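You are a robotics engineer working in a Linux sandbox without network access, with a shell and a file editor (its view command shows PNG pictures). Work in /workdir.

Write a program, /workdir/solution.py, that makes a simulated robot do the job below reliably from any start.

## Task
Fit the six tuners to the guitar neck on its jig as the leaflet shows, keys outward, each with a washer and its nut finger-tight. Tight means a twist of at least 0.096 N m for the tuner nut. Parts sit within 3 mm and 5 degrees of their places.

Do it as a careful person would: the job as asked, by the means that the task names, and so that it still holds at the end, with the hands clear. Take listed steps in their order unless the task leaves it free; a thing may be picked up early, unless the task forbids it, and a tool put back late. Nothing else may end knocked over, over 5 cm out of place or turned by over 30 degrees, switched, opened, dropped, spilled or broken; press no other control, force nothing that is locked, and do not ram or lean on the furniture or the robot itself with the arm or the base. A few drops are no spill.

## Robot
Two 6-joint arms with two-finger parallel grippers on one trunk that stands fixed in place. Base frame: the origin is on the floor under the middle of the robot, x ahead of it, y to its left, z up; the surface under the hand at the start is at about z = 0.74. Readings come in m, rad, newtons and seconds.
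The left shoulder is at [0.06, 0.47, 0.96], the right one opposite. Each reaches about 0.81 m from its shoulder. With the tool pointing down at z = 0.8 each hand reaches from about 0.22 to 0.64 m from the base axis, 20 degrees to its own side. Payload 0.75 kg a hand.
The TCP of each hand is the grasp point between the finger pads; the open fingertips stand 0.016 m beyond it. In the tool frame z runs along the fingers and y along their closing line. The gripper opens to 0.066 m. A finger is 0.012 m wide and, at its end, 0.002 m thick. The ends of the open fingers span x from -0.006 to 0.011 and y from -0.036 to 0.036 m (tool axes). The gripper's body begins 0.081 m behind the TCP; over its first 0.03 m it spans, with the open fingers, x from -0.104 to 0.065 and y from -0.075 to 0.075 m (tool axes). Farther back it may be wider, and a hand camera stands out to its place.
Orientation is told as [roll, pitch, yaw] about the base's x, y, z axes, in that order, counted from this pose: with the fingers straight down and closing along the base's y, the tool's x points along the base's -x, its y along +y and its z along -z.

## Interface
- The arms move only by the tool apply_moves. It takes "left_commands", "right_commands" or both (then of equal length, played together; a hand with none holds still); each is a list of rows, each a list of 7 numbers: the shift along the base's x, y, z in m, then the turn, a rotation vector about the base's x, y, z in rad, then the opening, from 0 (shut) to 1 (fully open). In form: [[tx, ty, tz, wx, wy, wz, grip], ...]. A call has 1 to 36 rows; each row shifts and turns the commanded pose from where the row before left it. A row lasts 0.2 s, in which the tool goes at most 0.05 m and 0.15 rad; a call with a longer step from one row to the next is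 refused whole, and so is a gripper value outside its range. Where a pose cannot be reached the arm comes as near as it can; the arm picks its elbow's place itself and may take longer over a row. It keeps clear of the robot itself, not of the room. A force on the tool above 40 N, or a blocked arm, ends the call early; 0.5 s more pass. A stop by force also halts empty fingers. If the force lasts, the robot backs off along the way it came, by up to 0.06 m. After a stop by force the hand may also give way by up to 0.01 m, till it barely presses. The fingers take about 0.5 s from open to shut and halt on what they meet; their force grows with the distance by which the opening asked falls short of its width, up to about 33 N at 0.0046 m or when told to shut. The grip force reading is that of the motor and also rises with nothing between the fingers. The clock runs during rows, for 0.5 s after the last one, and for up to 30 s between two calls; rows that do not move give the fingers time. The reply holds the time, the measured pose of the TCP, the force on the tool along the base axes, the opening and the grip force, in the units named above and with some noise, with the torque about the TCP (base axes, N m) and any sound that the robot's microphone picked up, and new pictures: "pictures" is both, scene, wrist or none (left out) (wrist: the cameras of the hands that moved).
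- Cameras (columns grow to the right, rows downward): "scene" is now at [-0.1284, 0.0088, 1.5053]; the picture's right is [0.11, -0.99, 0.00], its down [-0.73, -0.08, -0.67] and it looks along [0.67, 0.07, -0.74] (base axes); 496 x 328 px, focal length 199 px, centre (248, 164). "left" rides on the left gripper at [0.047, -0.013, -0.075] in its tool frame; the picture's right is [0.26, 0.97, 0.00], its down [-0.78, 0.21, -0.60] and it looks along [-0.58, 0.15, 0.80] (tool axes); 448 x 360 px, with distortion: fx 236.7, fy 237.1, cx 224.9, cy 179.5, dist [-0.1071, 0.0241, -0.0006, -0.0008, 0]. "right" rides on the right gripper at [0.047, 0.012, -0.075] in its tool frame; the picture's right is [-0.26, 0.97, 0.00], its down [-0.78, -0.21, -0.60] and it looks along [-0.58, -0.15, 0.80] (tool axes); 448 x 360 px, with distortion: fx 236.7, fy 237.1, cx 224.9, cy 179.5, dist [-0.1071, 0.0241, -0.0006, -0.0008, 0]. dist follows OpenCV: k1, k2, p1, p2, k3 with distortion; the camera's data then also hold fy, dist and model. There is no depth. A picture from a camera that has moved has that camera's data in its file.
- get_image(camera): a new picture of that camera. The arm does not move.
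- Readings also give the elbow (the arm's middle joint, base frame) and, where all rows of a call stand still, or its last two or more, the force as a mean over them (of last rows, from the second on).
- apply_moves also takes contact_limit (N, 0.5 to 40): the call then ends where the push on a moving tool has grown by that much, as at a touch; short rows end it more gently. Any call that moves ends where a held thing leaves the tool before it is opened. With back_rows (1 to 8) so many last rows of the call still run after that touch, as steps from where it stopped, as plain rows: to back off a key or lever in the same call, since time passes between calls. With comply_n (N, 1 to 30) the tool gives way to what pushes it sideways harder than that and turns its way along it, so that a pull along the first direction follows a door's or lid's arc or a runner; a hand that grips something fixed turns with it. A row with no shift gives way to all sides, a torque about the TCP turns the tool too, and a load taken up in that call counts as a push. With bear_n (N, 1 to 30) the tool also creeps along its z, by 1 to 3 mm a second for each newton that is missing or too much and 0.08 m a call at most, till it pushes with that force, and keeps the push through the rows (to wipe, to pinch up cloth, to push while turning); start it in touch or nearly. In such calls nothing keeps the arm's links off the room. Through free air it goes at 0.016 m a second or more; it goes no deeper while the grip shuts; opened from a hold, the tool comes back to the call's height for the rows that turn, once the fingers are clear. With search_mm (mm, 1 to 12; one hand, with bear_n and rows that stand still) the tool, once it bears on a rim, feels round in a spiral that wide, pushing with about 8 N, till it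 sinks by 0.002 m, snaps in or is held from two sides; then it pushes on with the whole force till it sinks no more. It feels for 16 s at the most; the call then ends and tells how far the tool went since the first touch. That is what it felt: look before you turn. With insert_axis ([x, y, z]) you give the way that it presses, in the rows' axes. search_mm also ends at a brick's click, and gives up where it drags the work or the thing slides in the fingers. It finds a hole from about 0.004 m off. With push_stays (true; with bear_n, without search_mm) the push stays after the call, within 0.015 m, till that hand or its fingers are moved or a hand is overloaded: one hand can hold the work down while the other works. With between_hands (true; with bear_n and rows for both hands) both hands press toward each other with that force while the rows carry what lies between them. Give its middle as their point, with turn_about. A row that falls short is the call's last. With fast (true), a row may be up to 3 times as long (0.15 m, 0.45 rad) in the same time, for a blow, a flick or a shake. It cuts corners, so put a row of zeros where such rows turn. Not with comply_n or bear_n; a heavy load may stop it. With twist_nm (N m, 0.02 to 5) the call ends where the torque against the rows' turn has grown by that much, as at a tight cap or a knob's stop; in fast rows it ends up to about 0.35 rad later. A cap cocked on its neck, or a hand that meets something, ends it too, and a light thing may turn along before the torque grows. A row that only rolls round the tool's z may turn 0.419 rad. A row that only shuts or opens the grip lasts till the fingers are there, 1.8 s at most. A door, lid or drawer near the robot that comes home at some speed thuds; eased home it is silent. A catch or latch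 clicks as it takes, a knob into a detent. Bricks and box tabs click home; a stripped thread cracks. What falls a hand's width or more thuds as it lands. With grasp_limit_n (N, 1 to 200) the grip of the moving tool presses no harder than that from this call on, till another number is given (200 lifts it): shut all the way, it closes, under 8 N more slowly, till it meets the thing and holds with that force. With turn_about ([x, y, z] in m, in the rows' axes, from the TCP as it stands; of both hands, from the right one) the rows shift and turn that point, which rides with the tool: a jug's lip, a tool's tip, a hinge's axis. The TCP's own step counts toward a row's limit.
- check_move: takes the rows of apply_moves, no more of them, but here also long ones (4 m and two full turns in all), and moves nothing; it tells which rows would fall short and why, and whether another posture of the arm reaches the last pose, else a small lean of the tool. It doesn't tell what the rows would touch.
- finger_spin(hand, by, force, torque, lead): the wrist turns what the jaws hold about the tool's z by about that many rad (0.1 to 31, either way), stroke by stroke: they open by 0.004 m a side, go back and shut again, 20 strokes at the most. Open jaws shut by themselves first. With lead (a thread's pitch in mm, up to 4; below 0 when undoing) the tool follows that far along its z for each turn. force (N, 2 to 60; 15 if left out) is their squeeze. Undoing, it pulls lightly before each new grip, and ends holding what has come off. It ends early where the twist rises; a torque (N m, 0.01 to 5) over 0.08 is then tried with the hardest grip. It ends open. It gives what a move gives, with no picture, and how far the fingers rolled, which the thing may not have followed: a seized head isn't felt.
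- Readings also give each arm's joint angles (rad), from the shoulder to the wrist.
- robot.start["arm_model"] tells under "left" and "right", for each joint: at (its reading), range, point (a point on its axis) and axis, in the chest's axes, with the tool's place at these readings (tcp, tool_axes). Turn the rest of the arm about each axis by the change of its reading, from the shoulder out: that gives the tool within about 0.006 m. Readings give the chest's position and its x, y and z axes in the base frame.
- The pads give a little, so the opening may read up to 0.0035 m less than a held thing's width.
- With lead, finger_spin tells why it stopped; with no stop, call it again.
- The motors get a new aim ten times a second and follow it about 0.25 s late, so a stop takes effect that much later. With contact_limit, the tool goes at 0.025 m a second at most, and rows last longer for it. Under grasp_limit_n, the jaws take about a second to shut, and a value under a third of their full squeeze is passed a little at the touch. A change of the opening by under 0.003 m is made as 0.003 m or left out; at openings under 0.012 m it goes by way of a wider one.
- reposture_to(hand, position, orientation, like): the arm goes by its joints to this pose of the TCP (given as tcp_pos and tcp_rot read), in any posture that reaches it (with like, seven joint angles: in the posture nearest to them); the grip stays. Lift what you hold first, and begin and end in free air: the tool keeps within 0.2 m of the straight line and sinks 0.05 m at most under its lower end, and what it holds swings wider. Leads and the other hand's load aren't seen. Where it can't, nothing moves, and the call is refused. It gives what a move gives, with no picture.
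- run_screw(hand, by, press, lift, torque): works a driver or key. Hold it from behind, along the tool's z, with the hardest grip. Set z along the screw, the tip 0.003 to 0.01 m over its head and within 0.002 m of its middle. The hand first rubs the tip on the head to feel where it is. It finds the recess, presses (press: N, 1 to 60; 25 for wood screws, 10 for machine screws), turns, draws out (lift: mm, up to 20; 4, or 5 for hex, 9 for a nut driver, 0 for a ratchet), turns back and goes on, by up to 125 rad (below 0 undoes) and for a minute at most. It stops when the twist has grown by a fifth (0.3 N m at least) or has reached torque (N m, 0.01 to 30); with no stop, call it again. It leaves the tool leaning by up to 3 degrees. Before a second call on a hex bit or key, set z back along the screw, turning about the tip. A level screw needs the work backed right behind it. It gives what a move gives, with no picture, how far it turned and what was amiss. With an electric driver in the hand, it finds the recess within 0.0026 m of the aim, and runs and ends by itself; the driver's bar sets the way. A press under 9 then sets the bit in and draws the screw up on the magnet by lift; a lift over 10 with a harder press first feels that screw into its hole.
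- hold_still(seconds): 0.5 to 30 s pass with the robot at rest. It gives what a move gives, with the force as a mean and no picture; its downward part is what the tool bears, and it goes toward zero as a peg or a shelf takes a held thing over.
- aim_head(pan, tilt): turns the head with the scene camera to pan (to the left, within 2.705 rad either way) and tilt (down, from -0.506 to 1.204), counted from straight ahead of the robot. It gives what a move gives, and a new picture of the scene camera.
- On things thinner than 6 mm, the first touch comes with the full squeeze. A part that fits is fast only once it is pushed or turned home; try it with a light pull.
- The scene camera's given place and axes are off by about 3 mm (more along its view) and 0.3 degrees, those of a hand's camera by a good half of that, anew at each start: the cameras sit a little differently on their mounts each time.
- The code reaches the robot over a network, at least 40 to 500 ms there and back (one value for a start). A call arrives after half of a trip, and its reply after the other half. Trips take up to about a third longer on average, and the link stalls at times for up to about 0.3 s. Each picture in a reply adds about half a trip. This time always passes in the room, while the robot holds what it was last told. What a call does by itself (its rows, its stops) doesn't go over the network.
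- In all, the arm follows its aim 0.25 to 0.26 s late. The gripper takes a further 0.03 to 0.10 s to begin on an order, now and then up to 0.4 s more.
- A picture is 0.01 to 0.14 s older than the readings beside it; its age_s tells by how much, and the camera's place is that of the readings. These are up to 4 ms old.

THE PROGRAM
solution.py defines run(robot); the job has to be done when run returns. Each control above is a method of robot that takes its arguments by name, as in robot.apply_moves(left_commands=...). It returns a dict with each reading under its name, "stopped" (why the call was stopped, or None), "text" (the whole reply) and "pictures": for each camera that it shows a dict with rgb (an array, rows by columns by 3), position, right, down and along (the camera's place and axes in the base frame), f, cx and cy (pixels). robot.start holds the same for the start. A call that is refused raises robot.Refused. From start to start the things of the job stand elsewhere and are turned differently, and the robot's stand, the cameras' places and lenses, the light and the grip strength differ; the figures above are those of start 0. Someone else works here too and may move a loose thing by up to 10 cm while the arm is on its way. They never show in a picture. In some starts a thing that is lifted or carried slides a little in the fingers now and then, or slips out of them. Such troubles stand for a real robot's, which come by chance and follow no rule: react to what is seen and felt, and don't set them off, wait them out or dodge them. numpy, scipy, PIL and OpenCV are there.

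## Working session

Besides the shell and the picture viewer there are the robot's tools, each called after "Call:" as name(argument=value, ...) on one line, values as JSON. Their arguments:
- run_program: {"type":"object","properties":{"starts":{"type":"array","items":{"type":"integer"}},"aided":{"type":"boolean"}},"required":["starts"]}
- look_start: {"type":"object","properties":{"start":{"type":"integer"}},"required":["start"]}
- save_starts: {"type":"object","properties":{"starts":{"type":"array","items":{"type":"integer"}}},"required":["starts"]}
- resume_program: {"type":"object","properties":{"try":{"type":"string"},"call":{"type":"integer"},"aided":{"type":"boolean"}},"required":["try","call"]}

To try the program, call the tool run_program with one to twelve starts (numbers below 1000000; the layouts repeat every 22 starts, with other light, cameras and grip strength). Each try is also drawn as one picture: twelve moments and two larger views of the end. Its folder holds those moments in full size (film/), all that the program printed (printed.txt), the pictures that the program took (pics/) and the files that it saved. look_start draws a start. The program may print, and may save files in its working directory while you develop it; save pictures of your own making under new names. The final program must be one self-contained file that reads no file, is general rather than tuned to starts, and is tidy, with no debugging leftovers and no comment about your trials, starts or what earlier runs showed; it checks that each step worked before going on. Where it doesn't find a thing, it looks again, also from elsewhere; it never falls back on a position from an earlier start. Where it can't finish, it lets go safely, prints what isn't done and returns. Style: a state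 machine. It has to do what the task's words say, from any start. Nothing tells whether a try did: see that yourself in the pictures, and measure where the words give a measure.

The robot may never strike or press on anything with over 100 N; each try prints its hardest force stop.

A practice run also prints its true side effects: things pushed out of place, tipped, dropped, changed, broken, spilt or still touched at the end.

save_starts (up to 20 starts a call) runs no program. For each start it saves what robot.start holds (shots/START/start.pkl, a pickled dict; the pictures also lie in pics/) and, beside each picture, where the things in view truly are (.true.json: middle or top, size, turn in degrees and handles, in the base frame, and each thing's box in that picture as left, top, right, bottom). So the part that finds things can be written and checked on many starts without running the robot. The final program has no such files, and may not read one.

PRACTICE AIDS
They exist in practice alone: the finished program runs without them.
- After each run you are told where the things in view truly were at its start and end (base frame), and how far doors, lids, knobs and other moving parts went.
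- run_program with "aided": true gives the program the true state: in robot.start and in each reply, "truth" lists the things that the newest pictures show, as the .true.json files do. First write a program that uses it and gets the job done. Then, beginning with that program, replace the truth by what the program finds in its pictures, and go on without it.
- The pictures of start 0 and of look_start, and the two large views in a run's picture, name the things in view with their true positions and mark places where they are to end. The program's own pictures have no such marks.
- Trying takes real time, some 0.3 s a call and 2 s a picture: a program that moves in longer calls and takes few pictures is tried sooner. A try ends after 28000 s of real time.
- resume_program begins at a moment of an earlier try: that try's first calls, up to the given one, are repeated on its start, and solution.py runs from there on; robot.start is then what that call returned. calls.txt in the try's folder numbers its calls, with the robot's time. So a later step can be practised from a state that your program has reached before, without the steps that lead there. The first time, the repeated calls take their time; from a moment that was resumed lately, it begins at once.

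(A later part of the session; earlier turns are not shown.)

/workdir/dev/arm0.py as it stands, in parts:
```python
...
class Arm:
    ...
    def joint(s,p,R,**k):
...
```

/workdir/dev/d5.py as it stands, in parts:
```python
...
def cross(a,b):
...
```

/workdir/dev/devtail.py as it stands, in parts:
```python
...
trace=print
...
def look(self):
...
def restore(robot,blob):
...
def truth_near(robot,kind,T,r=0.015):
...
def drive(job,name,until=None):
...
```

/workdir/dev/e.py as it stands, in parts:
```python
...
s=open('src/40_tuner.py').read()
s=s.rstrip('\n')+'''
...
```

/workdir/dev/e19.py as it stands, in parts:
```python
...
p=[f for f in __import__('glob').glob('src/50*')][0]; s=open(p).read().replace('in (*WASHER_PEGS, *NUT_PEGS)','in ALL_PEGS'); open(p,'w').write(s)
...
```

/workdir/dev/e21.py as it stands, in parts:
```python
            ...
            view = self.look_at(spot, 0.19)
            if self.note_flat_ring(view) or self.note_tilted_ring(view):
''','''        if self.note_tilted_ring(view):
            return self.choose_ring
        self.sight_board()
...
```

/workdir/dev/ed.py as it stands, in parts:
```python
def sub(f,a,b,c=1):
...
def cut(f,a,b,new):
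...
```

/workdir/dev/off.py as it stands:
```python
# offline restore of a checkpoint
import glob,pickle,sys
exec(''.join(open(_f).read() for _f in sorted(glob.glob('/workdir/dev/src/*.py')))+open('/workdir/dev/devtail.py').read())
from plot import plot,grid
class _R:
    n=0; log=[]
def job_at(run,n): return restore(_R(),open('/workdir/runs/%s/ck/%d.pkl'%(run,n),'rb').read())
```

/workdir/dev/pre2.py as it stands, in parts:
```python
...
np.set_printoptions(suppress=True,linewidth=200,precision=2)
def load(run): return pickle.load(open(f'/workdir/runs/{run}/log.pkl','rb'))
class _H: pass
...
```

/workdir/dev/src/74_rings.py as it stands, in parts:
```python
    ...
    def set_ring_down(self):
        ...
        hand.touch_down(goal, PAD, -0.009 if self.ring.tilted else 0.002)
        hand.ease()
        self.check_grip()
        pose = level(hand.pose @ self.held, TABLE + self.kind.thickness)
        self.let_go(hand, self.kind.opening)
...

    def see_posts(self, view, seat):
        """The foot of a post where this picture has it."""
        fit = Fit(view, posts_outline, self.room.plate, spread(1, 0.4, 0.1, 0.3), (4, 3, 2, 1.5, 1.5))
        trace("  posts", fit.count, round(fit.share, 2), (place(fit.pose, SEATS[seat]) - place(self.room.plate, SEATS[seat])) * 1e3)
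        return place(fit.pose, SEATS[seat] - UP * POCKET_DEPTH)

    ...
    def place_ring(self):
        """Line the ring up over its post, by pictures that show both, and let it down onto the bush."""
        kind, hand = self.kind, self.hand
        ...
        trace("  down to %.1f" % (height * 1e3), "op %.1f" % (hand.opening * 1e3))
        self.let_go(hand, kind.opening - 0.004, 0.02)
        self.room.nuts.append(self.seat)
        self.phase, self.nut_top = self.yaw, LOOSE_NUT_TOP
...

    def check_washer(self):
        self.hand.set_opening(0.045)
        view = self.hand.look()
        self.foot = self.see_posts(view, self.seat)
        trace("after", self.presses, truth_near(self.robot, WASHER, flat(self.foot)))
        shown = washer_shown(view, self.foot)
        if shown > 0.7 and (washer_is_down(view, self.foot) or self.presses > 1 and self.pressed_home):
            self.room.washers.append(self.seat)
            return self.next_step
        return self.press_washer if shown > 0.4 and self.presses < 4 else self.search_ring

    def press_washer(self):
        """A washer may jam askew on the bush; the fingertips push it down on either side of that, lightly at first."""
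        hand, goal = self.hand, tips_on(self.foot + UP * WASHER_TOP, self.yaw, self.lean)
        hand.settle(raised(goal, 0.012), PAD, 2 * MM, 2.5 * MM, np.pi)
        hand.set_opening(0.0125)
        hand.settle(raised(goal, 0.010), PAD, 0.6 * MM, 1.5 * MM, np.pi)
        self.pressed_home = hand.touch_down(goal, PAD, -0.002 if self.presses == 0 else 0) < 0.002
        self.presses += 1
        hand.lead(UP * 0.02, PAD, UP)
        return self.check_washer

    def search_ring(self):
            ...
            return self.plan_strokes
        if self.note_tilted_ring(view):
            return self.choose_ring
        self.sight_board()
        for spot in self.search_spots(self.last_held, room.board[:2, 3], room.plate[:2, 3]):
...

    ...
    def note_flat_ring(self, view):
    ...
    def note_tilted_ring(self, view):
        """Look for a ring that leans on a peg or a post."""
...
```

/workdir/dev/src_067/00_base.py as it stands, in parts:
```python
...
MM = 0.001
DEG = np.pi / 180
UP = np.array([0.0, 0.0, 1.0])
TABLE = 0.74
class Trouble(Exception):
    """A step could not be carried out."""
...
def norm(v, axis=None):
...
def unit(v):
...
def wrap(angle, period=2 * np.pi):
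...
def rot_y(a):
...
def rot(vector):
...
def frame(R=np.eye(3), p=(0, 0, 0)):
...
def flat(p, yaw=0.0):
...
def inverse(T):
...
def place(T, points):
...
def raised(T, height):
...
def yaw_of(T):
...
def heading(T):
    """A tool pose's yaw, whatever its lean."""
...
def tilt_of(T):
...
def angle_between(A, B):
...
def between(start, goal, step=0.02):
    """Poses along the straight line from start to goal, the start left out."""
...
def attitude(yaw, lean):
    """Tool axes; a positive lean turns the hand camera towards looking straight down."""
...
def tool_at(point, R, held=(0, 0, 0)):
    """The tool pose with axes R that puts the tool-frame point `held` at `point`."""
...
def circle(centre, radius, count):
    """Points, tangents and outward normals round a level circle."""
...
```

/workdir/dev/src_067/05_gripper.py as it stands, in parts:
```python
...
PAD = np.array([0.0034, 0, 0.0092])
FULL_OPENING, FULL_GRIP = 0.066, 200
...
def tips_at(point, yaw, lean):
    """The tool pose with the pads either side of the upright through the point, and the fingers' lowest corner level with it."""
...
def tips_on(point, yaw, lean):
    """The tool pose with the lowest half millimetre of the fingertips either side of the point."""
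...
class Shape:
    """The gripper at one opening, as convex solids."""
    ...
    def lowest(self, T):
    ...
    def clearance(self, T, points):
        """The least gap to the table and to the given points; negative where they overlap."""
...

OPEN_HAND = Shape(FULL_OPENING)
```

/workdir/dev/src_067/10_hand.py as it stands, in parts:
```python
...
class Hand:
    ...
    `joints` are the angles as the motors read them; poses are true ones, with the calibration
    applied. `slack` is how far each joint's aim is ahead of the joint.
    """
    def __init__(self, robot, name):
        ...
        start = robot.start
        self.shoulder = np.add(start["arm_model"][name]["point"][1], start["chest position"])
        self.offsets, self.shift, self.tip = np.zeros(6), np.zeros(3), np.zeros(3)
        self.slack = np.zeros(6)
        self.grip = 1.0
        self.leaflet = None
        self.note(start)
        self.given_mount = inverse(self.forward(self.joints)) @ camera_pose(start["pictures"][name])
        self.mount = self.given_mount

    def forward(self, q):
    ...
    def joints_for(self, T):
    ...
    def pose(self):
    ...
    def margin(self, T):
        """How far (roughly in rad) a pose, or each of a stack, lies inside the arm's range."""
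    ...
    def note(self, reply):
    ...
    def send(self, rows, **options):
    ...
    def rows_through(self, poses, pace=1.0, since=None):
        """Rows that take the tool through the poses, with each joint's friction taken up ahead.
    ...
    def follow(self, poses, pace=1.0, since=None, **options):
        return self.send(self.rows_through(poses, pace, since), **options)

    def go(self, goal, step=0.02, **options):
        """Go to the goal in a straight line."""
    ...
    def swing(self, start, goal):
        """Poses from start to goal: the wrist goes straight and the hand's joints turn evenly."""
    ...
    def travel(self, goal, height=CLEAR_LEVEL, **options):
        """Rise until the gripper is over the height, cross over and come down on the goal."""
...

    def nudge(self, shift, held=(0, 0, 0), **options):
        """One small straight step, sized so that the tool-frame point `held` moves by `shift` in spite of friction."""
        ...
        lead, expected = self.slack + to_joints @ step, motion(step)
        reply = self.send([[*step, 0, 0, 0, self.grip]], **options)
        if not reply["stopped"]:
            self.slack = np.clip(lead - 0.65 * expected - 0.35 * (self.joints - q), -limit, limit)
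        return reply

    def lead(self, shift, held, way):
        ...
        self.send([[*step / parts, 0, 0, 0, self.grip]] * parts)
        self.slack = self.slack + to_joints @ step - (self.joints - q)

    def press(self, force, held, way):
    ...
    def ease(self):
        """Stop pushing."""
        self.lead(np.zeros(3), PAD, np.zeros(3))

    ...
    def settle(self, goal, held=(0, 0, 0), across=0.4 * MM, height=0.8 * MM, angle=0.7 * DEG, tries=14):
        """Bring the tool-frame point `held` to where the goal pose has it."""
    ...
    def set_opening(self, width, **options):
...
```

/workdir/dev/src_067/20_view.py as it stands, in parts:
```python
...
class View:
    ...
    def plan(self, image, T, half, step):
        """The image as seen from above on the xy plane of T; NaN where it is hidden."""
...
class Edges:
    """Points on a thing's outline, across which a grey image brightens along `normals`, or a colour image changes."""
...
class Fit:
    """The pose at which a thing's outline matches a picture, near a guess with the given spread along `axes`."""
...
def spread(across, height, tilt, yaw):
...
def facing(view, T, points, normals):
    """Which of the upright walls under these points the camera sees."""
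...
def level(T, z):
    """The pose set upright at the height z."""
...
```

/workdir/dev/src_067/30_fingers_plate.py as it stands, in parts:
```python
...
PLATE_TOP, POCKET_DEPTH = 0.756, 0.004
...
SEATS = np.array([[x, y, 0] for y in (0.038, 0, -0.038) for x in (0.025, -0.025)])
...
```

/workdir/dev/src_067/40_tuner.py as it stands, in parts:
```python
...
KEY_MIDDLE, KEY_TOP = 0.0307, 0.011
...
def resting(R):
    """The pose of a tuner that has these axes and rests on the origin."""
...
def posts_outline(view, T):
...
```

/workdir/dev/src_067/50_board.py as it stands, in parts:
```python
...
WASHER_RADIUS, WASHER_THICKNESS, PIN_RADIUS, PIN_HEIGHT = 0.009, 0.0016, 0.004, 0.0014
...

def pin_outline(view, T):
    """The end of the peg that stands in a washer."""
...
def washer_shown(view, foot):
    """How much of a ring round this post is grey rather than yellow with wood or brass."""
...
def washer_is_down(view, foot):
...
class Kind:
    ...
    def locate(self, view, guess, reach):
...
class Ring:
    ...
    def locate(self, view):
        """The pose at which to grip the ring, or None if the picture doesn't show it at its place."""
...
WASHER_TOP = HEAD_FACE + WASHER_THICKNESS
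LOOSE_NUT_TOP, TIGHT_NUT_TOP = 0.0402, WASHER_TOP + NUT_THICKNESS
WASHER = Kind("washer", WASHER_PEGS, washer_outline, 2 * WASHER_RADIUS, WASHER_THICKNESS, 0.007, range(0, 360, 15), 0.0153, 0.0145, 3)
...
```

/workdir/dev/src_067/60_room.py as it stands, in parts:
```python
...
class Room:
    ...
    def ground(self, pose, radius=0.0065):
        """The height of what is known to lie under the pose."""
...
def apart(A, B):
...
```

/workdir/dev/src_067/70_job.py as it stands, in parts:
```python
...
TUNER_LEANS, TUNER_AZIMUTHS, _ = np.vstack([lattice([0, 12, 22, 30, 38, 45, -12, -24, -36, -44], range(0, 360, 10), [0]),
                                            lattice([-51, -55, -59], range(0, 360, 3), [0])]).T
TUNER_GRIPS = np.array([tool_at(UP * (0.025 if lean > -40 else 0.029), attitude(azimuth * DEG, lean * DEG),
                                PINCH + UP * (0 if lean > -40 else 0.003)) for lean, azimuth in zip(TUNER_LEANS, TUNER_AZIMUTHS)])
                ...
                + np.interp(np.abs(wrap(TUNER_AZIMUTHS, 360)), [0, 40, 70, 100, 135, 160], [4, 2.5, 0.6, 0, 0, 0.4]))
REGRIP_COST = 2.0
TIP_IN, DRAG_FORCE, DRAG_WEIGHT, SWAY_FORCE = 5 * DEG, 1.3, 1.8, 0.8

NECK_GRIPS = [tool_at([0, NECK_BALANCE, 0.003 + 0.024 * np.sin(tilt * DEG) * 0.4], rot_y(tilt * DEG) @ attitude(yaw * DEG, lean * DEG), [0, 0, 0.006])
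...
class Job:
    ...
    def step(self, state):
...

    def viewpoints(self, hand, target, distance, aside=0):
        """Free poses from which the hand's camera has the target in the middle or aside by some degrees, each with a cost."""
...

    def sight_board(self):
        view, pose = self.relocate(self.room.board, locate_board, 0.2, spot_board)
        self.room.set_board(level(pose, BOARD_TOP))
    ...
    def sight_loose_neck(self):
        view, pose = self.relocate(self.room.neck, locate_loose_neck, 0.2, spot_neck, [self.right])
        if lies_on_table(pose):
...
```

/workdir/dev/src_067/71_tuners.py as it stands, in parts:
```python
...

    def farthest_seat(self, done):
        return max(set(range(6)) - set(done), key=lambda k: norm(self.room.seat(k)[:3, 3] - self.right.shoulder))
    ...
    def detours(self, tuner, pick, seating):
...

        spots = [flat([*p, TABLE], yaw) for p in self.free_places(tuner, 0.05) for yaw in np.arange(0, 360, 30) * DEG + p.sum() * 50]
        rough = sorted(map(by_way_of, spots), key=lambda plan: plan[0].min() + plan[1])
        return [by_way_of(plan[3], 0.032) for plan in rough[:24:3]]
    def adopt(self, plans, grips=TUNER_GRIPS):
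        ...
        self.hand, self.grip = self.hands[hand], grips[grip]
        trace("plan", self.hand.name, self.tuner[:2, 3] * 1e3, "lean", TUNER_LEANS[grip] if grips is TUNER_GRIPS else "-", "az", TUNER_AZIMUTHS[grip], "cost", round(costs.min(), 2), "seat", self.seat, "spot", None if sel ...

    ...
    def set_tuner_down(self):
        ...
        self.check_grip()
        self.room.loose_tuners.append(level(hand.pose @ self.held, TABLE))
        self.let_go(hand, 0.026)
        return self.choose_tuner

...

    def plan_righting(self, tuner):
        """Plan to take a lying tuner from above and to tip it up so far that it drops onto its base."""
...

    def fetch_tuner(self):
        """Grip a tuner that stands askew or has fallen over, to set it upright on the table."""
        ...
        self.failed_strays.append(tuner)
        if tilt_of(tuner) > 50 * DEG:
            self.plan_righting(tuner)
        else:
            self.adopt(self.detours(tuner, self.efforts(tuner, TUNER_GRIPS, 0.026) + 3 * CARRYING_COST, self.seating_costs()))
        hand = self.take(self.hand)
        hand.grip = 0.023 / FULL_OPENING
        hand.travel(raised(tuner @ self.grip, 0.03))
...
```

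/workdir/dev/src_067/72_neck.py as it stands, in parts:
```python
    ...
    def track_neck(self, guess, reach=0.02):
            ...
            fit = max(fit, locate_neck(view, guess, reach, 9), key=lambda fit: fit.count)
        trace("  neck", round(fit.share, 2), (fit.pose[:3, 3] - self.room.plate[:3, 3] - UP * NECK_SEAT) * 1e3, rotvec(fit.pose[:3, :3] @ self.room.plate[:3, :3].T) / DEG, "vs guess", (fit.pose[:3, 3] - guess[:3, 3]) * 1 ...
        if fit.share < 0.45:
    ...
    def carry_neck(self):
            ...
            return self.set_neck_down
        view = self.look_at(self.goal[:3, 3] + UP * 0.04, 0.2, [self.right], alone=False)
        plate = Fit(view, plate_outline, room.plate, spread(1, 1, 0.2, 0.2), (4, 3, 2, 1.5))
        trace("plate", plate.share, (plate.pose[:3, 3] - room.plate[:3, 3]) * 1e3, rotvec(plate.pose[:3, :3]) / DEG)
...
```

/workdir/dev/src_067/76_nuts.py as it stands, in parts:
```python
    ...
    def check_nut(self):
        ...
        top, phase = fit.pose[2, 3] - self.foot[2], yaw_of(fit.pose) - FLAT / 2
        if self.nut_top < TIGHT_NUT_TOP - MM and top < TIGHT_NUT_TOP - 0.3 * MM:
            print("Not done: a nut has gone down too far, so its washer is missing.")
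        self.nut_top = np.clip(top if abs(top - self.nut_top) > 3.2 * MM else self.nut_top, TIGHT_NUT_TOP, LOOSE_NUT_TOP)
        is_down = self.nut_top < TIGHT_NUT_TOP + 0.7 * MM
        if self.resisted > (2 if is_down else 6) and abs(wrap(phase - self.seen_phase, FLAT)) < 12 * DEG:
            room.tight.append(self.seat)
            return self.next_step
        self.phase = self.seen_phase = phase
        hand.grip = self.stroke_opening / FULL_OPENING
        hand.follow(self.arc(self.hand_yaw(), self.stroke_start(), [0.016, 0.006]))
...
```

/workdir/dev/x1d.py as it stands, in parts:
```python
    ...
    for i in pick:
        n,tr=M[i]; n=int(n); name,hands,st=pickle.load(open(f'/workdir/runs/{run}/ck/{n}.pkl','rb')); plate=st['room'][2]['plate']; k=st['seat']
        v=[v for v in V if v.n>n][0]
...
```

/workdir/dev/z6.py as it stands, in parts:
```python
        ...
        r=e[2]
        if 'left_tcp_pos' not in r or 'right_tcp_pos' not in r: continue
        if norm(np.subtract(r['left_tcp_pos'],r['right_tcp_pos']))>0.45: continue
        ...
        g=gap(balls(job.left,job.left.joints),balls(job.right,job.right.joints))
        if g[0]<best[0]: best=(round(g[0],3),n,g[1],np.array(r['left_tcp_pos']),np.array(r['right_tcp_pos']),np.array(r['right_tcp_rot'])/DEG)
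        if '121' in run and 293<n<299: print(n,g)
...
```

```bash
cd /workdir/dev; cat ed.py; head -30 src/00_base.py; cat > e1.py <<'E'
from ed import *
# wind-up
sub('10',"""    applied. `slack` is how far each joint's aim is ahead of the joint.""","""    applied. `slack` is how far each joint's aim is ahead of the joint while it is free to move.""")
sub('10',"""        self.note(start)
        self.given_mount""","""        self.note(start)
        self.aim = self.joints
        self.given_mount""")
sub('10',"""                self.slack = np.zeros(6)
                if "left""","""                self.slack, self.aim = np.zeros(6), self.joints
                if "left""")
sub('10',"""        return self.send(self.rows_through(poses, pace, since), **options)
""","""        reply = self.send(self.rows_through(poses, pace, since), **options)
        self.aim = self.joints + self.slack
        return reply
""")
sub('10',"""        reply = self.send([[*step, 0, 0, 0, self.grip]], **options)
        if not reply["stopped"]:
            self.slack = np.clip(lead - 0.65 * expected - 0.35 * (self.joints - q), -limit, limit)
        return reply
""","""        self.send([[*step, 0, 0, 0, self.grip]])
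        self.aim = self.aim + to_joints @ step
        self.slack = np.clip(lead - 0.65 * expected - 0.35 * (self.joints - q), -limit, limit)
""")
sub('10',"def nudge(self, shift, held=(0, 0, 0), **options):","def nudge(self, shift, held):")
sub('10',"""        self.slack = self.slack + to_joints @ step - (self.joints - q)
""","""        self.aim = self.aim + to_joints @ step
        self.slack = self.slack + to_joints @ step - (self.joints - q)
""")
sub('10',"""        \"\"\"Stop pushing.\"\"\"
""","""        \"\"\"Stop pushing, so that the arm won't spring away when it lets go.\"\"\"
        self.slack = self.aim - self.joints
""")
sub('74',"""        self.let_go(hand, kind.opening - 0.004, 0.02)
""","""        hand.ease()
        self.let_go(hand, kind.opening - 0.004, 0.02)
""")
# two hands
sub('05',"""OPEN_HAND = Shape(FULL_OPENING)
""","""OPEN_HAND = Shape(FULL_OPENING)
HAND_CORE = np.array([[0, 0, -0.2], [0, 0, -0.14], [0, 0, -0.04], [0, 0, 0], [0, -0.055, -0.09], [0, 0.055, -0.09],
                      [-0.075, 0, -0.12], [0.04, 0, -0.09]])


def crowding(poses, others):
    \"\"\"How far a gripper at any of the poses comes into the room that the other gripper needs at any of its own.\"\"\"
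    ours, theirs = (np.vstack([place(T, HAND_CORE) for T in way]) for way in (poses, others))
    return max(0.125 - norm(ours[:, None] - theirs, 2).min(), 0)
""")
cut('70',"    def viewpoints(self","    def sight_board","""    def viewpoints(self, hand, target, distance, aside=0, slant=0):
        \"\"\"Free poses from which the hand's camera has the target in the middle or aside by some degrees, each with a cost.\"\"\"
        ray = rot_y(aside * DEG) @ hand.mount[:3, 2]
        poses = np.array([tool_at(target, attitude(yaw * DEG, lean * DEG), hand.mount[:3, 3] + ray * distance)
                          for yaw in range(0, 360, 12) for lean in (37, 25, 12, 0, -12, -24)])
        obstacles = self.room.obstacles()
        poses = poses[hand.margin(poses) > 0.1]
        poses = [T for T in poses if OPEN_HAND.clearance(T, obstacles) > 0.012]
        return [(abs(np.arccos(-T[2, :3] @ ray) - slant) + 0.08 * abs(hand.joints_for(T)[5] - hand.joints[5]) + 0.01 * aside
                 + 0.3 * (hand is self.left), hand, T) for T in poses]

    def look_at(self, target, distance, hands=None, asides=(0,), slant=0, beside=None):
        \"\"\"A hand picture of the target, from as nearly above, or at the slant, as an arm can get.

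        The other hand is parked unless it holds something; `beside` are poses that the left hand is about to take.
        \"\"\"
        def cost(choice):
            effort, hand, T = choice
            if beside:
                effort += 20 * crowding([T], beside)
            return effort + (20 * crowding(hand.swing(hand.pose, T), [self.left.pose]) if self.cargo else 0)

        for further in (1, 1.3, 1.7):
            choices = [choice for hand in hands or self.hands for aside in asides
                       for choice in self.viewpoints(hand, target, distance * further, aside, slant)]
            if choices:
                _, hand, T = min(choices, key=cost)
                if not self.cargo:
                    self.take(hand)
                hand.grip = 1.0
                hand.travel(T)
                return hand.look()
        raise Trouble("no camera gets a view of the place")

    def relocate(self, guess, locate, in_scene, hands=None, grips=()):
        \"\"\"A view and a fit of a thing, which may have been moved since it was last seen. Room is left for the grips on it.\"\"\"
        for _ in range(4):
            view = self.look_at(guess[:3, 3], 0.2, hands, beside=[guess @ G for G in grips])
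            fit = locate(view, guess)
            trace("relocate", round(fit.share, 2), (fit.pose[:3, 3] - guess[:3, 3]) * 1e3, wrap(yaw_of(fit.pose) - yaw_of(guess)) / DEG)
            if fit.share > 0.5 and apart(fit.pose, guess) < 0.035:
                return view, fit.pose
            guess = fit.pose if fit.share > 0.5 else in_scene(self.overview(), guess)[0]
            guess = level(guess, guess[2, 3])
        raise Trouble("the neck or the peg board is no longer to be found")

""")
sub('70',"locate_board, 0.2, spot_board)","locate_board, spot_board)")
sub('70',"locate_loose_neck, 0.2, spot_neck, [self.right])","locate_loose_neck, spot_neck, [self.right],\n                                   [raised(NECK_GRIPS[0], height) for height in (0, NECK_LIFT)])")
sub('72',"""        view = self.look_at(self.goal[:3, 3] + UP * 0.04, 0.2, [self.right], alone=False)
""","""        aloft = [level(T, self.goal[2, 3] + NECK_LIFT) for T in (room.neck, self.goal)]
        way = [T @ inverse(self.held) for T in (room.neck, aloft[0], *between(*aloft), self.goal)]
        view = self.look_at(self.goal[:3, 3] + UP * 0.04, 0.2, [self.right], beside=way)
""")
# posts with washers
sub('74',"""        fit = Fit(view, posts_outline, self.room.plate, spread(1, 0.4, 0.1, 0.3), (4, 3, 2, 1.5, 1.5))
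""","""        def outline(view, T):
            return posts_outline(view, T) + [washer_rim(view, T, SEATS[k] - UP * POCKET_DEPTH) for k in self.room.washers]

        fit = Fit(view, outline, self.room.plate, spread(1.3, 0.4, 0.1, 0.3), (5, 4, 3, 2, 1.5, 1.5))
""")
sub('50',"""def pin_outline""","""def washer_rim(view, T, foot):
    \"\"\"The outer edge of the washer on a post, dark against the wood.\"\"\"
    points, tangents, normals = circle(foot + UP * WASHER_TOP, WASHER_RADIUS, 28)
    wall = facing(view, T, points, normals)
    return Edges(view.red, points - UP * WASHER_THICKNESS * wall[:, None], tangents, normals, 25)


def pin_outline""")
cut('74',"    def check_washer","        hand.settle(raised(goal, 0.012), PAD, 2 * MM","""    def check_washer(self):
        \"\"\"Only a slanting view shows whether the washer lies flat.\"\"\"
        self.hand.set_opening(0.045)
        view = self.hand.look()
        foot = self.foot = self.see_posts(view, self.seat)
        shown = washer_shown(view, foot)
        if unit(view.eye - foot)[2] > np.cos(27 * DEG):
            view = self.look_at(foot + UP * WASHER_TOP, 0.135, [self.hand], slant=37 * DEG)
            foot = self.see_posts(view, self.seat)
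        trace("after", self.presses, truth_near(self.robot, WASHER, flat(self.foot)), "slant %.0f" % (np.arccos(unit(view.eye - foot)[2]) / DEG))
        if shown > 0.7 and (washer_is_down(view, foot) or self.presses > 1 and self.pressed_home):
            self.room.washers.append(self.seat)
            return self.next_step
        return self.press_washer if shown > 0.4 and self.presses < 4 else self.search_ring

    def press_washer(self):
        \"\"\"A washer may jam askew on the bush; the fingertips push it down on either side of that, lightly at first.\"\"\"
        hand, goal = self.hand, tips_on(self.foot + UP * WASHER_TOP, self.yaw, self.lean)
        if angle_between(hand.pose, goal) > 8 * DEG or apart(hand.pose, goal) > 0.01:
            hand.travel(raised(goal, 0.022))
""")
sub('74',"""        if self.note_tilted_ring(view):
            return self.choose_ring
        self.sight_board()""","""        if self.note_flat_ring(view) or self.note_tilted_ring(view):
            return self.choose_ring
        self.sight_board()""")
# warning
sub('76',"""        if self.nut_top < TIGHT_NUT_TOP - MM and top < TIGHT_NUT_TOP - 0.3 * MM:
            print("Not done: a nut has gone down too far, so its washer is missing.")
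""","")
sub('76',"""            room.tight.append(self.seat)
""","""            room.tight.append(self.seat)
            if top < TIGHT_NUT_TOP - 1.2 * MM and fit.share > 0.75:
                print("Not done: a nut has gone down too far, so its washer is missing.")
""")
# lying tuners
cut('71',"    def plan_righting","    def fetch_tuner","""    def lying_grips(self, tuner, point, turns, leans):
        \"\"\"Grips from above on a point of a lying tuner, by their turn from the post's line and their lean towards its tip.\"\"\"
        point, along = place(tuner, point), np.arctan2(tuner[1, 2], tuner[0, 2])
        tips = np.r_[point[:2], max(point[2] - 0.006, self.room.ground(flat(point), 0.018) + 0.0015)]
        return inverse(tuner) @ np.array([tips_at(tips, along + (turn + half) * DEG, side * lean * DEG)
                                          for turn in turns for half, side in ((0, 1), (180, -1)) for lean in leans])

    def plan_righting(self, tuner):
        \"\"\"Plan to take a lying tuner by its bush and to tip it up so far that it drops onto its base.\"\"\"
        grips = self.lying_grips(tuner, UP * 0.027, [0], range(0, 50, 6))
        picks, shape = self.efforts(tuner, grips, 0.022, 0.001), Shape(0.026)
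        spots, plans = self.free_poses(tuner), []
        for tilt in np.array([0, 10, 20, 28]) * DEG:
            rest = resting(rot(unit(np.cross(tuner[:3, 2], UP)) * (tilt_of(tuner) - tilt)) @ tuner[:3, :3])
            costs = picks + [0 if shape.lowest(rest @ G) > 0.006 else np.inf for G in grips]
            if np.isfinite(costs.min()):
                rough = sorted(spots, key=lambda spot: (costs + self.efforts(spot @ rest, grips)).min() + 2 * apart(spot, tuner))
                plans += [(costs + self.efforts(spot @ rest, grips, 0.03), 8 * tilt ** 2, tuner, spot @ rest) for spot in rough[:90:3]]
        self.adopt(plans, grips)

    def plan_shifting(self, tuner):
        \"\"\"Plan to take a lying tuner by its bush or key, and to lay it down where it can be tipped up.\"\"\"
        def by_way_of(spot, opening=None):
            return picks + self.efforts(spot, grips, opening), self.efforts(spot, righting, opening).min() + apart(spot, tuner), tuner, spot

        righting = self.lying_grips(tuner, UP * 0.027, [0], [36, 42])
        families = [(UP * 0.027, turn, range(-24, 50, 8)) for turn in (0, -18, 18)]
        families += [([KEY_MIDDLE, 0, 0.008], turn, range(-48, 50, 8)) for turn in (90, 72, 108)]
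        grips = [self.lying_grips(tuner, point, [turn], leans) for point, turn, leans in families]
        picks = np.hstack([self.efforts(tuner, G, 0.022, 0.001) + abs(wrap(family[1], 90)) / 18 for G, family in zip(grips, families)])
        grips = np.vstack(grips)
        rough = sorted((by_way_of(spot @ resting(tuner[:3, :3])) for spot in self.free_poses(tuner)), key=lambda plan: plan[0].min() + plan[1])
        self.adopt([by_way_of(plan[3], 0.03) for plan in rough[:30:3]], grips)

""")
sub('71',"""            self.plan_righting(tuner)
        else:""","""            try:
                self.plan_righting(tuner)
            except Trouble:
                self.plan_shifting(tuner)
        else:""")
sub('71',"""        spots = [flat([*p, TABLE], yaw) for p in self.free_places(tuner, 0.05) for yaw in np.arange(0, 360, 30) * DEG + p.sum() * 50]
        rough = sorted(map(by_way_of, spots), key""","""        rough = sorted(map(by_way_of, self.free_poses(tuner)), key""")
sub('71',"""    def farthest_seat""","""    def free_poses(self, tuner):
        \"\"\"The free places, each at twelve turns that differ from place to place.\"\"\"
        return [flat([*p, TABLE], yaw) for p in self.free_places(tuner, 0.05) for yaw in np.arange(0, 360, 30) * DEG + p.sum() * 50]

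    def farthest_seat""")
sub('71',"""        self.room.loose_tuners.append(level(hand.pose @ self.held, TABLE))
        self.let_go(hand, 0.026)
        return self.choose_tuner""","""        tuner = hand.pose @ self.held
        self.let_go(hand, 0.026)
        if tilt_of(tuner) > LYING:
            return self.search_tuners
        self.room.loose_tuners.append(level(tuner, TABLE))
        return self.choose_tuner""")
sub('71',"if tilt_of(tuner) > 50 * DEG:","if tilt_of(tuner) > LYING:")
sub('70',"REGRIP_COST = 2.0\n","REGRIP_COST, LYING = 2.0, 50 * DEG\n")
sub('71',""", "lean", TUNER_LEANS[grip] if grips is TUNER_GRIPS else "-", "az", TUNER_AZIMUTHS[grip],""",""", "lean", TUNER_LEANS[grip] if grips is TUNER_GRIPS else "-", "az", TUNER_AZIMUTHS[grip] if grips is TUNER_GRIPS else grip,""")
E
python3 e1.py; grep -n "nudge(" src/*.py | cut -c1-140; grep -n -A22 "^def restore" devtail.py; grep -n "look_at(" src/*.py | cut -c1-150
```

```text
def sub(f,a,b,c=1):
    f='/workdir/dev/'+f if '/' in f or f=='devtail.py' else [x for x in __import__('glob').glob('/workdir/dev/src/%s*'%f)][0]
    s=open(f).read(); assert a in s,(f,a); open(f,'w').write(s.replace(a,b,c))
def cut(f,a,b,new):
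    f=[x for x in __import__('glob').glob('/workdir/dev/src/%s*'%f)][0]
    s=open(f).read(); i=s.index(a); j=s.index(b,i+1) if b else len(s); open(f,'w').write(s[:i]+new+s[j:])
"""Fit six tuners, washers and nuts to a guitar neck on its jig."""

from collections import Counter
from contextlib import suppress

import cv2
import numpy as np
from scipy.ndimage import map_coordinates
from scipy.optimize import least_squares, linear_sum_assignment
from scipy.spatial import ConvexHull
from scipy.spatial.transform import Rotation

MM = 0.001
DEG = np.pi / 180
UP = np.array([0.0, 0.0, 1.0])
TABLE = 0.74


class Trouble(Exception):
    """A step could not be carried out."""


class Lost(Trouble):
    """The part is no longer between the fingers."""


# ---------------------------------------------------------------- geometry

def norm(v, axis=None):
    return np.linalg.norm(v, axis=axis)
src/10_hand.py:177:    def nudge(self, shift, held):
src/10_hand.py:240:            self.nudge(e * 0.9, held)
src/71_tuners.py:192:            hand.nudge(way * 2 * MM + 0.7 * side * (side @ hand.error(self.goal, foot)), foot)
src/72_neck.py:106:            hand.nudge(np.r_[0.8 * miss[:2] + dither, -(0.6 if stuck else 1.5) * MM], held[:3, 3])
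src/74_rings.py:150:            self.hand.nudge(np.r_[0.7 * error[:2], -step], self.held[:3, 3])
63:def restore(robot,blob):
64-    name,hands,state=pickle.loads(blob); job=Job.__new__(Job); job.robot=robot; job.H={h:Hand.__new__(Hand) for h in hands}
65-    for h in hands: vars(job.H[h]).update(unplain(hands[h],job))
66-    job.trouble=None; vars(job).update(unplain(state,job)); room=job.room
67-    vars(room).setdefault('tuners_checked',True); vars(room).setdefault('leaflet_shape',LEAFLET_SHAPES[0]); vars(job).setdefault('stroke_opening',0.03); vars(job).setdefault('failed_strays',[])
68-    if not hasattr(room,'rings'):
69-        room.rings=[Ring(k,k.pegs[i]) for k in (WASHER,NUT) for i in room.full_pegs[k.name]]; room.set_board(room.board)
70-    if isinstance(getattr(job,'ring',None),Ring):
71-        job.ring=next((r for r in room.rings if r.pose is not None and np.allclose(r.pose,job.ring.pose)),job.ring)
72-    for r in room.rings+[getattr(job,'ring',room)]: vars(r).setdefault('tilted',False)
73-    return job,name
74-RESUMES=[]
75-STOP_AT=None
76-def truths(robot,name):
77-    for e in robot.log[::-1]:
78-        if e[2].get('truth'): return [t for t in e[2]['truth'] if t['name']==name]
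79-    return []
80-def truth_near(robot,kind,T,r=0.015):
81-    return [(t['centre'],t['tilt']) for t in truths(robot,'fibre washer' if kind is WASHER else 'tuner nut') if norm(t['centre'][:2]-T[:2,3])<r]
82-def dev(f):
83-    def run(robot):
84-        def off(r):
85-            hs=pickle.loads(r[1])[1]
src/70_job.py:106:    def look_at(self, target, distance, hands=None, asides=(0,), slant=0, beside=None):
src/70_job.py:132:            view = self.look_at(guess[:3, 3], 0.2, hands, beside=[guess @ G for G in grips])
src/70_job.py:231:            view = self.look_at(spot, 0.22)
src/70_job.py:235:                view = self.look_at(place(rough, [0.008, 0, 0.015]), 0.2)
src/71_tuners.py:85:        view = self.look_at(place(planned, [0.012, 0, 0.01]), 0.17, [hand], asides=(0, 22))
src/71_tuners.py:234:        views = [hand.look(), self.look_at(place(room.seat(self.seat), UP * 0.02), 0.14, [hand])]
src/71_tuners.py:243:        view = self.look_at(self.room.plate[:3, 3], 0.18)
src/71_tuners.py:246:                near = self.look_at(place(self.room.seat(self.seat), UP * 0.02), 0.14)
src/71_tuners.py:255:        view = self.look_at(place(room.seat(self.seat), UP * 0.02), 0.14)
src/72_neck.py:66:        view = self.look_at(self.goal[:3, 3] + UP * 0.04, 0.2, [self.right], beside=way)
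src/74_rings.py:189:            view = self.look_at(foot + UP * WASHER_TOP, 0.135, [self.hand], slant=37 * DEG)
src/74_rings.py:213:        view = self.look_at(place(room.seat(self.seat), UP * WASHER_TOP), 0.15)
src/74_rings.py:228:            view = self.look_at(spot, 0.19)
src/74_rings.py:291:        fit = max(fit, fit_in(self.look_at(fit.pose[:3, 3], 0.13), [spot]), key=lambda fit: fit.count)
```

```bash
cd /workdir/dev; python3 - <<'E'
from ed import *
sub('devtail.py',"    job.trouble=None; vars(job)","    for h in job.H.values(): vars(h).setdefault('aim',h.joints+h.slack)\n    job.trouble=None; vars(job)")
E
sed -n 1,62p devtail.py; sed -n 82,130p devtail.py; cat main.py x7.py b.sh
```

```text
# ---- development only
import pickle, time, sys, os, traceback
np.set_printoptions(suppress=True, linewidth=200, precision=2, legacy='1.25')
CAP=[3300,60]
class Logged:
    def __init__(s, robot, base=0):
        s.r = robot; s.start = robot.start; s.Refused = robot.Refused; s.log = [('start', {}, robot.start)]; s.last=robot.start; s.base=base; s.stops=0
    @property
    def n(s): return s.base+len(s.log)-1
    def __getattr__(s, n):
        if n.startswith('__'): raise AttributeError(n)
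        def f(**k):
            if len(s.log)>CAP[0] or s.stops>CAP[1]: raise KeyboardInterrupt('cap')
            o = getattr(s.r, n)(**k); s.log.append((n, k, o))
            if 'time' in o: s.last=o
            if o.get('stopped') and 'torque' not in o['stopped']: s.stops+=1
            if o.get('stopped'): print('   [%d] %s stopped: %s' % (s.n, n, o['stopped'][:130]))
            extra=[l[:170] for l in o.get('text','').split('\n') if any(w in l for w in ('sound','heard','click','thud','crack','left the','out of reach'))]
            if extra: print('   [%d]' % s.n, extra)
            return o
        return f
    def save(s, n='log.pkl'): pickle.dump(s.log, open(n, 'wb'))
VIEWS=[]
trace=print
_look=Hand.look
def look(self):
    v=_look(self); v.n=len(self.robot.log)-1
    VIEWS.append(dict(n=v.n,hand=self.name,pose=v.pose,tool=v.tool,joints=v.joints,opening=v.opening,tag=TAG[0])); return v
Hand.look=look
TAG=[None]
class _P(pickle.Pickler):
    def persistent_id(s,o):
        if isinstance(o,Logged): return 'robot'
class _U(pickle.Unpickler):
    def persistent_load(s,i): return s.robot
    def find_class(s,m,n):
        return globals()[n] if n in globals() and isinstance(globals()[n],type) and globals()[n].__module__==Job.__module__ else super().find_class(m,n)
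def plain(o):
    if isinstance(o,Logged): return ('@robot',)
    if isinstance(o,Counter): return ('@counter',dict(o))
    if isinstance(o,Hand): return ('@hand',o.name)
    if isinstance(o,Kind): return ('@ring',o.name)
    if type(o) in (list,tuple): return type(o)(plain(x) for x in o)
    if type(o) is dict: return {k:plain(x) for k,x in o.items()}
    if type(o).__module__==Job.__module__: return ('@obj',type(o).__name__,plain(vars(o)))
    return o
def unplain(o,job):
    if type(o) is tuple and o and isinstance(o[0],str):
        if o[0]=='@robot': return job.robot
        if o[0]=='@counter': return Counter(o[1])
        if o[0]=='@ring': return WASHER if o[1]=='washer' else NUT
        if o[0]=='@hand': return job.H[o[1]]
        if o[0]=='@obj': x=globals()[o[1]].__new__(globals()[o[1]]); vars(x).update(unplain(o[2],job)); return x
    if type(o) in (list,tuple): return type(o)(unplain(x,job) for x in o)
    if type(o) is dict: return {k:unplain(x,job) for k,x in o.items()}
    return o
def checkpoint(job,name):
    os.makedirs('ck',exist_ok=True)
    hands={h.name:plain({k:v for k,v in vars(h).items() if k!='reply'}) for h in job.hands}
    pickle.dump((name,hands,plain({k:v for k,v in vars(job).items() if k not in ('H','trouble')})),open('ck/%d.pkl'%job.robot.n,'wb'))
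    return [(t['centre'],t['tilt']) for t in truths(robot,'fibre washer' if kind is WASHER else 'tuner nut') if norm(t['centre'][:2]-T[:2,3])<r]
def dev(f):
    def run(robot):
        def off(r):
            hs=pickle.loads(r[1])[1]
            return sum(abs(hs[h]['joints'][k]-robot.start[h+'_joint angles'][j]) for h in hs for k,j in ((1,1),(2,3)))
        RESUME=min(RESUMES,key=off) if len(RESUMES)>1 else RESUMES[0] if RESUMES else None
        robot=Logged(robot,RESUME[0] if RESUME else 0)
        out=sys.stdout; sys.stdout=open('out.txt','w',buffering=1)
        try:
            if RESUME: job,name=restore(robot,RESUME[1])
            else: job,name=Job(robot),'find_things'
            f(job,name)
        except BaseException:
            traceback.print_exc(file=sys.stdout)
        finally: robot.save(); pickle.dump(VIEWS,open('views.pkl','wb'))
    return run
def drive(job,name,until=None):
    state=getattr(job,name)
    while state and state.__name__!=until:
        TAG[0]=state.__name__; checkpoint(job,state.__name__); print('== %s [%d]'%(state.__name__,job.robot.n))
        state=job.step(state)
    if state: checkpoint(job,state.__name__); print('== %s [%d] (held)'%(state.__name__,job.robot.n))
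@dev
def run(job,name):
    drive(job,name)
@dev
def run(job,name):
    state=getattr(job,name); n0=len(job.room.washers); c0=job.robot.n
    while state and (len(job.room.washers)<n0+1 or any(r.peg is None for r in job.room.rings) or sum(r.kind is WASHER for r in job.room.rings)+len(job.room.washers)<6) and job.robot.n<c0+260:
        TAG[0]=state.__name__; checkpoint(job,state.__name__); print('== %s [%d]'%(state.__name__,job.robot.n))
        state=job.step(state)
#!/bin/bash
# ./b.sh [-r run call]... files...
cd /workdir/dev; R="import base64"
while [ "$1" = "-r" ]; do R="$R
"$(python3 -c "
import base64;print('RESUMES.append((%d,base64.b64decode(%r)))'%($3,base64.b64encode(open('/workdir/runs/$2/ck/$3.pkl','rb').read()).decode()))"); shift 3; done
(cat src/*.py devtail.py; echo "$R"; cat "$@") > ../solution.py; python3 -m py_compile ../solution.py
```

```bash
cd /workdir/dev; cat > mock.py <<'E'
# crash test: states run on a kinematic stand-in that shows the last logged picture
exec(open('off.py').read())
import os,time
class Mock:
    Refused=type('Refused',(Exception,),{})
    def __init__(s,run,n):
        s.L=pickle.load(open(f'/workdir/runs/{run}/log.pkl','rb')); s.n=n; s.log=[]; s.start=s.L[0][2]
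        s.pics={}
        for e in s.L[:n+3]:
            s.pics.update(e[2].get('pictures') or {})
    def reply(s):
        r={'stopped':None,'text':'','pictures':{}}
        for h in s.job.hands:
            T=s.T[h.name]; r[h.name+'_tcp_pos']=T[:3,3]; r[h.name+'_tcp_rot']=Rotation.from_matrix(T[:3,:3]@rot_y(np.pi)).as_euler('xyz'); r[h.name+'_opening']=s.op[h.name]; r[h.name+'_ft_force']=r[h.name+'_moment']=[0,0,0]
        s.n+=1; return r
    def apply_moves(s,left_commands=None,right_commands=None,**k):
        for name,rows in (('left',left_commands),('right',right_commands)):
            for r in rows or []:
                T=s.T[name]; s.T[name]=frame(rot(np.array(r[3:6]))@T[:3,:3],T[:3,3]+r[:3]); s.op[name]=max(r[6]*0.066,s.width)
        return s.reply()
    def check_move(s,**k): return s.reply()
    def aim_head(s,**k): r=s.reply(); r['pictures']=s.pics; return r
    def get_image(s,camera):
        r=s.reply(); h=getattr(s.job,camera); C=s.T[camera]@h.given_mount
        r['pictures']={camera:{**s.pics[camera],'position':C[:3,3],'right':C[:3,0],'down':C[:3,1],'along':C[:3,2]}}; return r
def mock(run,n,width=0.009):
    m=Mock(run,n); job,name=restore(m,open(f'/workdir/runs/{run}/ck/{n}.pkl','rb').read()); m.job=job; m.width=width
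    m.T={h.name:h.forward(h.joints) for h in job.hands}; m.op={h.name:h.opening for h in job.hands}
    for h in job.hands: h.reply=m.reply()
    return job,name
def go(job,name,k=1):
    state=getattr(job,name)
    for _ in range(k):
        t=time.time(); nm=state.__name__; state=job.step(state); print('  ==',nm,'->',state and state.__name__,'%.1fs'%(time.time()-t))
E
cat > z7.py <<'E'
exec(open('mock.py').read())
for run,n in (('067_start123',148),('060_start104',346)):
    job,name=mock(run,n); job.tuner=job.failed_strays.pop(0); print(job.tuner[:3,3],job.tuner[:3,2],job.tuner[:3,0]); go(job,'fetch_tuner',2)
job,name=mock('067_start110',660,0.016); go(job,name,1); go(job,'press_washer')
job,name=mock('067_start110',677,0.0137); go(job,name,1)
for run,n in (('067_start121',290),('067_start111',None),('067_start119',None)):
    n=n or int([l for l in open(f'/workdir/runs/{run}/out.txt') if l.startswith('== carry_neck')][0].split('[')[1][:-2])
    job,name=mock(run,n,0.047); job.follow_neck=lambda:job.left.pose@job.held; go(job,name,1); print(job.right.pose[:3,3],heading(job.right.pose)/DEG,crowding([job.left.pose],[job.right.pose]))
job,name=mock('067_start121',279); go(job,name,1)
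E
python3 z7.py 2>&1 | cut -c1-200 | tail -50
```

```text
[0.62 0.14 0.75] [-0.77 -0.63 -0.02] [-0.63  0.77  0.03]
plan left [623.88 140.06] lean - az 100 cost 3.6 seat 1 spot [ 461.92 -107.31]
descent [ 0.89  7.62 -3.53]
  == fetch_tuner -> set_tuner_down 0.6s
    down 1 [-1.08  2.09 -7.21] 0
  == set_tuner_down -> search_tuners 0.0s
[0.69 0.16 0.75] [ 0.15  0.95 -0.26] [-0.05  0.27  0.96]
plan left [691.84 156.66] lean - az 71 cost 1.08 seat 3 spot [ 342.92 -148.74]
descent [-3.49  2.36 -6.1 ]
  == fetch_tuner -> set_tuner_down 0.8s
    down 1 [-3.56  3.99 -6.88] 0
  == set_tuner_down -> search_tuners 0.0s
  posts 127 0.45 [-0.46 -0.87 -1.1 ]
washer 1.00
  posts 4 0.02 [-0.62 -0.6   0.06]
after 0 [] slant 13
flat 0 0.0 [-1.  -1.  27.6]
  == check_washer -> press_washer 0.5s
    down 1 [-3.11 -1.47 -8.5 ] 0
  == press_washer -> check_washer 0.0s
in hand 38 0.79 [ 0.    0.06 -0.08] [ 0.27 -0.22 -0.08] []
  posts 9 0.12 [-0.82  0.06 -0.07]
in hand 37 0.79 [ 0.03  0.01 -0.07] [ 0.12  0.09 -0.14] []
  posts 2 0.03 [ 1.42 -0.98  0.01]
  settled [-4.45  1.54 -0.13]
  down to 2.2 op 13.7
  == place_ring -> plan_strokes 0.3s
plate 0.0 [0. 0. 0.] [ 0.    0.   -0.17]
  == carry_neck -> align_neck 0.2s
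[ 0.41 -0.02  0.93] -48.98810331593324 0
plate 0.0 [0. 0. 0.] [0.   0.   0.51]
  == carry_neck -> align_neck 0.1s
[ 0.51 -0.04  0.93] -156.71023520142595 0
plate 0.003676470588235294 [0. 0. 0.] [ 0.    0.   -0.62]
  == carry_neck -> align_neck 0.2s
[ 0.44 -0.11  0.93] 155.28026989267912 0
relocate 0.84 [-3.99  2.28  1.03] 0.7849380331211628
  == find_neck -> pick_neck 0.2s
```

```bash
cd /workdir/dev; sed -i 's/foot + UP \* WASHER_TOP, 0.135, \[self.hand\]/foot + UP * WASHER_TOP, 0.155, [self.hand]/' src/74_rings.py; cat > z7.py <<'E'
exec(open('mock.py').read())
trace=lambda *a:None
for run in sorted(glob.glob('/workdir/runs/067_start*')):
    run=os.path.basename(run); o=[]
    ns=[int(l.split('[')[1][:-2]) for l in open(f'/workdir/runs/{run}/out.txt') if l.startswith('== check_washer')]
    if not ns: continue
    job,name=mock(run,ns[0],0.016)
    for n in ns:
        m=job.robot; job,name=restore(m,open(f'/workdir/runs/{run}/ck/{n}.pkl','rb').read()); m.job=job; m.T={h.name:h.forward(h.joints) for h in job.hands}
        foot=job.foot; a=np.arccos(unit((job.hand.pose@job.hand.mount)[:3,3]-foot)[2])/DEG
        if a<27:
            v=job.look_at(foot+UP*WASHER_TOP,0.155,[job.hand],slant=37*DEG); o.append('%.0f>%.0f'%(a,np.arccos(unit(v.eye-foot)[2])/DEG))
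    print(run,*o)
E
python3 z7.py 2>&1 | cut -c1-200 | tail -20
```

```text
067_start110 25>33 7>37 11>37 7>37 5>50 6>50
067_start111 27>36 26>36 25>36 6>39 6>50 7>50
067_start112 6>36 6>50 6>51 6>49 6>51 6>49 6>34 6>35 6>8 5>10
067_start113 26>35 8>37 8>37 7>38 7>50 6>8 6>9
067_start117 18>33 12>35 19>34 11>35 18>34 10>39
067_start119 18>35 18>34 20>35 26>35 12>36 26>36
067_start121 20>34 19>34 12>37 12>36 12>36 12>38 20>34 19>35 12>37 12>39
067_start126 25>34 23>34 25>34 25>34 6>38 5>49 6>51
067_start127 19>34 25>35 26>35 27>36
067_start20 7>50 5>50 5>50 5>10
067_start21 6>50 6>50 6>51
```

```bash
cd /workdir/dev; python3 - <<'E'
from ed import *
sub('74',"0.155, [self.hand], slant","0.155, slant")
sub('74',"hand, goal = self.hand, tips_on(self.foot + UP * WASHER_TOP, self.yaw, self.lean)","hand, goal = self.take(self.hand), tips_on(self.foot + UP * WASHER_TOP, self.yaw, self.lean)")
sub('70',"""        return [(abs(np.arccos(-T[2, :3] @ ray) - slant) + 0.08 * abs(hand.joints_for(T)[5] - hand.joints[5]) + 0.01 * aside
                 + 0.3 * (hand is self.left), hand, T) for T in poses]""","""        return [(abs(np.arccos(-T[2, :3] @ ray) - slant) * (2 if slant else 1) + 0.08 * abs(hand.joints_for(T)[5] - hand.joints[5])
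                 + 0.01 * aside + 0.3 * (hand is not (self.hand if slant else self.right)), hand, T) for T in poses]""")
E
sed -i 's/0.155,\[job.hand\],/0.155,/' z7.py; sed -i "s/o.append('%.0f>%.0f'%(a,/o.append('%s%.0f>%.0f'%('' if norm(v.tool-job.hand.pose)<0.01 else '*',a,/" z7.py; python3 z7.py 2>&1 | cut -c1-200 | tail -20
cat > x8.py <<'E'
@dev
def run(job,name):
    drive(job,name,'choose_tuner')
E
./b.sh -r 067_start123 144 x8.py
```

```text
067_start110 25>33 7>37 11>37 7>37 5>50 6>50
067_start111 27>36 26>36 25>36 6>39 6>50 7>50
067_start112 6>36 *6>29 *6>29 *6>29 *6>29 *6>29 6>34 6>35 *6>29 *5>30
067_start113 26>35 8>37 8>37 7>38 7>50 6>8 6>9
067_start117 18>33 12>35 19>34 11>35 18>34 10>39
067_start119 18>35 18>34 20>35 26>35 12>36 26>36
067_start121 20>34 19>34 12>37 12>36 12>36 12>38 20>34 19>35 12>37 12>39
067_start126 25>34 23>34 25>34 25>34 6>38 5>49 6>51
067_start127 19>34 25>35 26>35 27>36
067_start20 *7>30 *5>30 *5>30 *5>30
067_start21 *6>30 6>50 *6>29
```

Call:
resume_program(try="067_start123", call=144, aided=true)

```text
start 123: the program ran to its end; ended at 420 s after 69 calls; force stops 0; side effects: none; picture: runs/068_start123/film.png
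truly, at the start (base frame, m): guitar neck middle [0.374, 0.273, 0.754], turned -89.0 degrees; tuner middle [0.448, -0.324, 0.762], turned 145.0 degrees; fibre washer middle [0.543, -0.132, 0.761], turned -106.0 degrees; tuner middle [0.356, -0.085, 0.762], turned 128.0 degrees; fibre washer middle [0.576, -0.141, 0.761], turned -106.0 degrees; tuner middle [0.381, -0.15, 0.762], turned 68.0 degrees; fibre washer middle [0.609, -0.151, 0.761], turned -106.0 degrees; tuner middle [0.45, 0.142, 0.762], turned 178.0 degrees; fibre washer middle [0.534, -0.164, 0.761], turned -106.0 degrees; tuner middle [0.627, 0.165, 0.762], turned -152.0 degrees; fibre washer middle [0.566, -0.174, 0.761], turned -106.0 degrees; tuner middle [0.653, -0.324, 0.762], turned -23.0 degrees; fibre washer middle [0.599, -0.183, 0.761], turned -106.0 degrees; tuner nut middle [0.524, -0.197, 0.763], turned -106.0 degrees; tuner nut middle [0.557, -0.207, 0.763], turned -106.0 degrees; tuner nut middle [0.59, -0.216, 0.763], turned -106.0 degrees
truly, at the end (base frame, m): guitar neck middle [0.374, 0.273, 0.754], turned -89.0 degrees; tuner middle [0.582, 0.016, 0.774], turned 90.0 degrees; fibre washer middle [0.543, -0.132, 0.761], turned -106.0 degrees; tuner middle [0.356, -0.085, 0.762], turned 128.0 degrees; fibre washer middle [0.609, -0.151, 0.761], turned -106.0 degrees; tuner middle [0.582, 0.054, 0.774], turned 90.0 degrees; fibre washer middle [0.534, -0.164, 0.761], turned -106.0 degrees; tuner middle [0.603, 0.14, 0.751], turned -2.0 degrees; fibre washer middle [0.599, -0.183, 0.761], turned -106.0 degrees; tuner nut middle [0.524, -0.197, 0.763], turned -106.0 degrees; tuner nut middle [0.557, -0.207, 0.763], turned -106.0 degrees; peg board middle [0.562, -0.19, 0.752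], turned -106.0 degrees
```

```bash
cd /workdir/dev; cut -c1-170 ../runs/068_start123/out.txt | head -70
```

```text
== search_tuners [144]
fallen [(85, 0.57, 0.75), (89, 0.58, 0.76)]
fallen [(100, 0.65, 0.8), (98, 0.61, 0.8)]
== fetch_tuner [148]
plan left [624.04 138.93] lean - az 100 cost 3.44 seat 1 spot [ 461.92 -107.35]
descent [ 0.85  0.57 -0.32]
bad grip 0.0044
== search_tuners [162]
fallen []
fallen []
fallen []
fallen []
fallen []
fallen []
fallen []
fallen []
fallen []
fallen []
fallen []
fallen []
fallen []
fallen []
fallen []
fallen []
fallen []
fallen [(59, 0.43, 0.72), (51, 0.51, 0.75)]
fallen []
fallen []
fallen []
fallen []
fallen []
[(659.0, -311.0, -112), (345.0, -93.0, 38), (368.0, -143.0, -21)]
== choose_tuner [213] (held)
```

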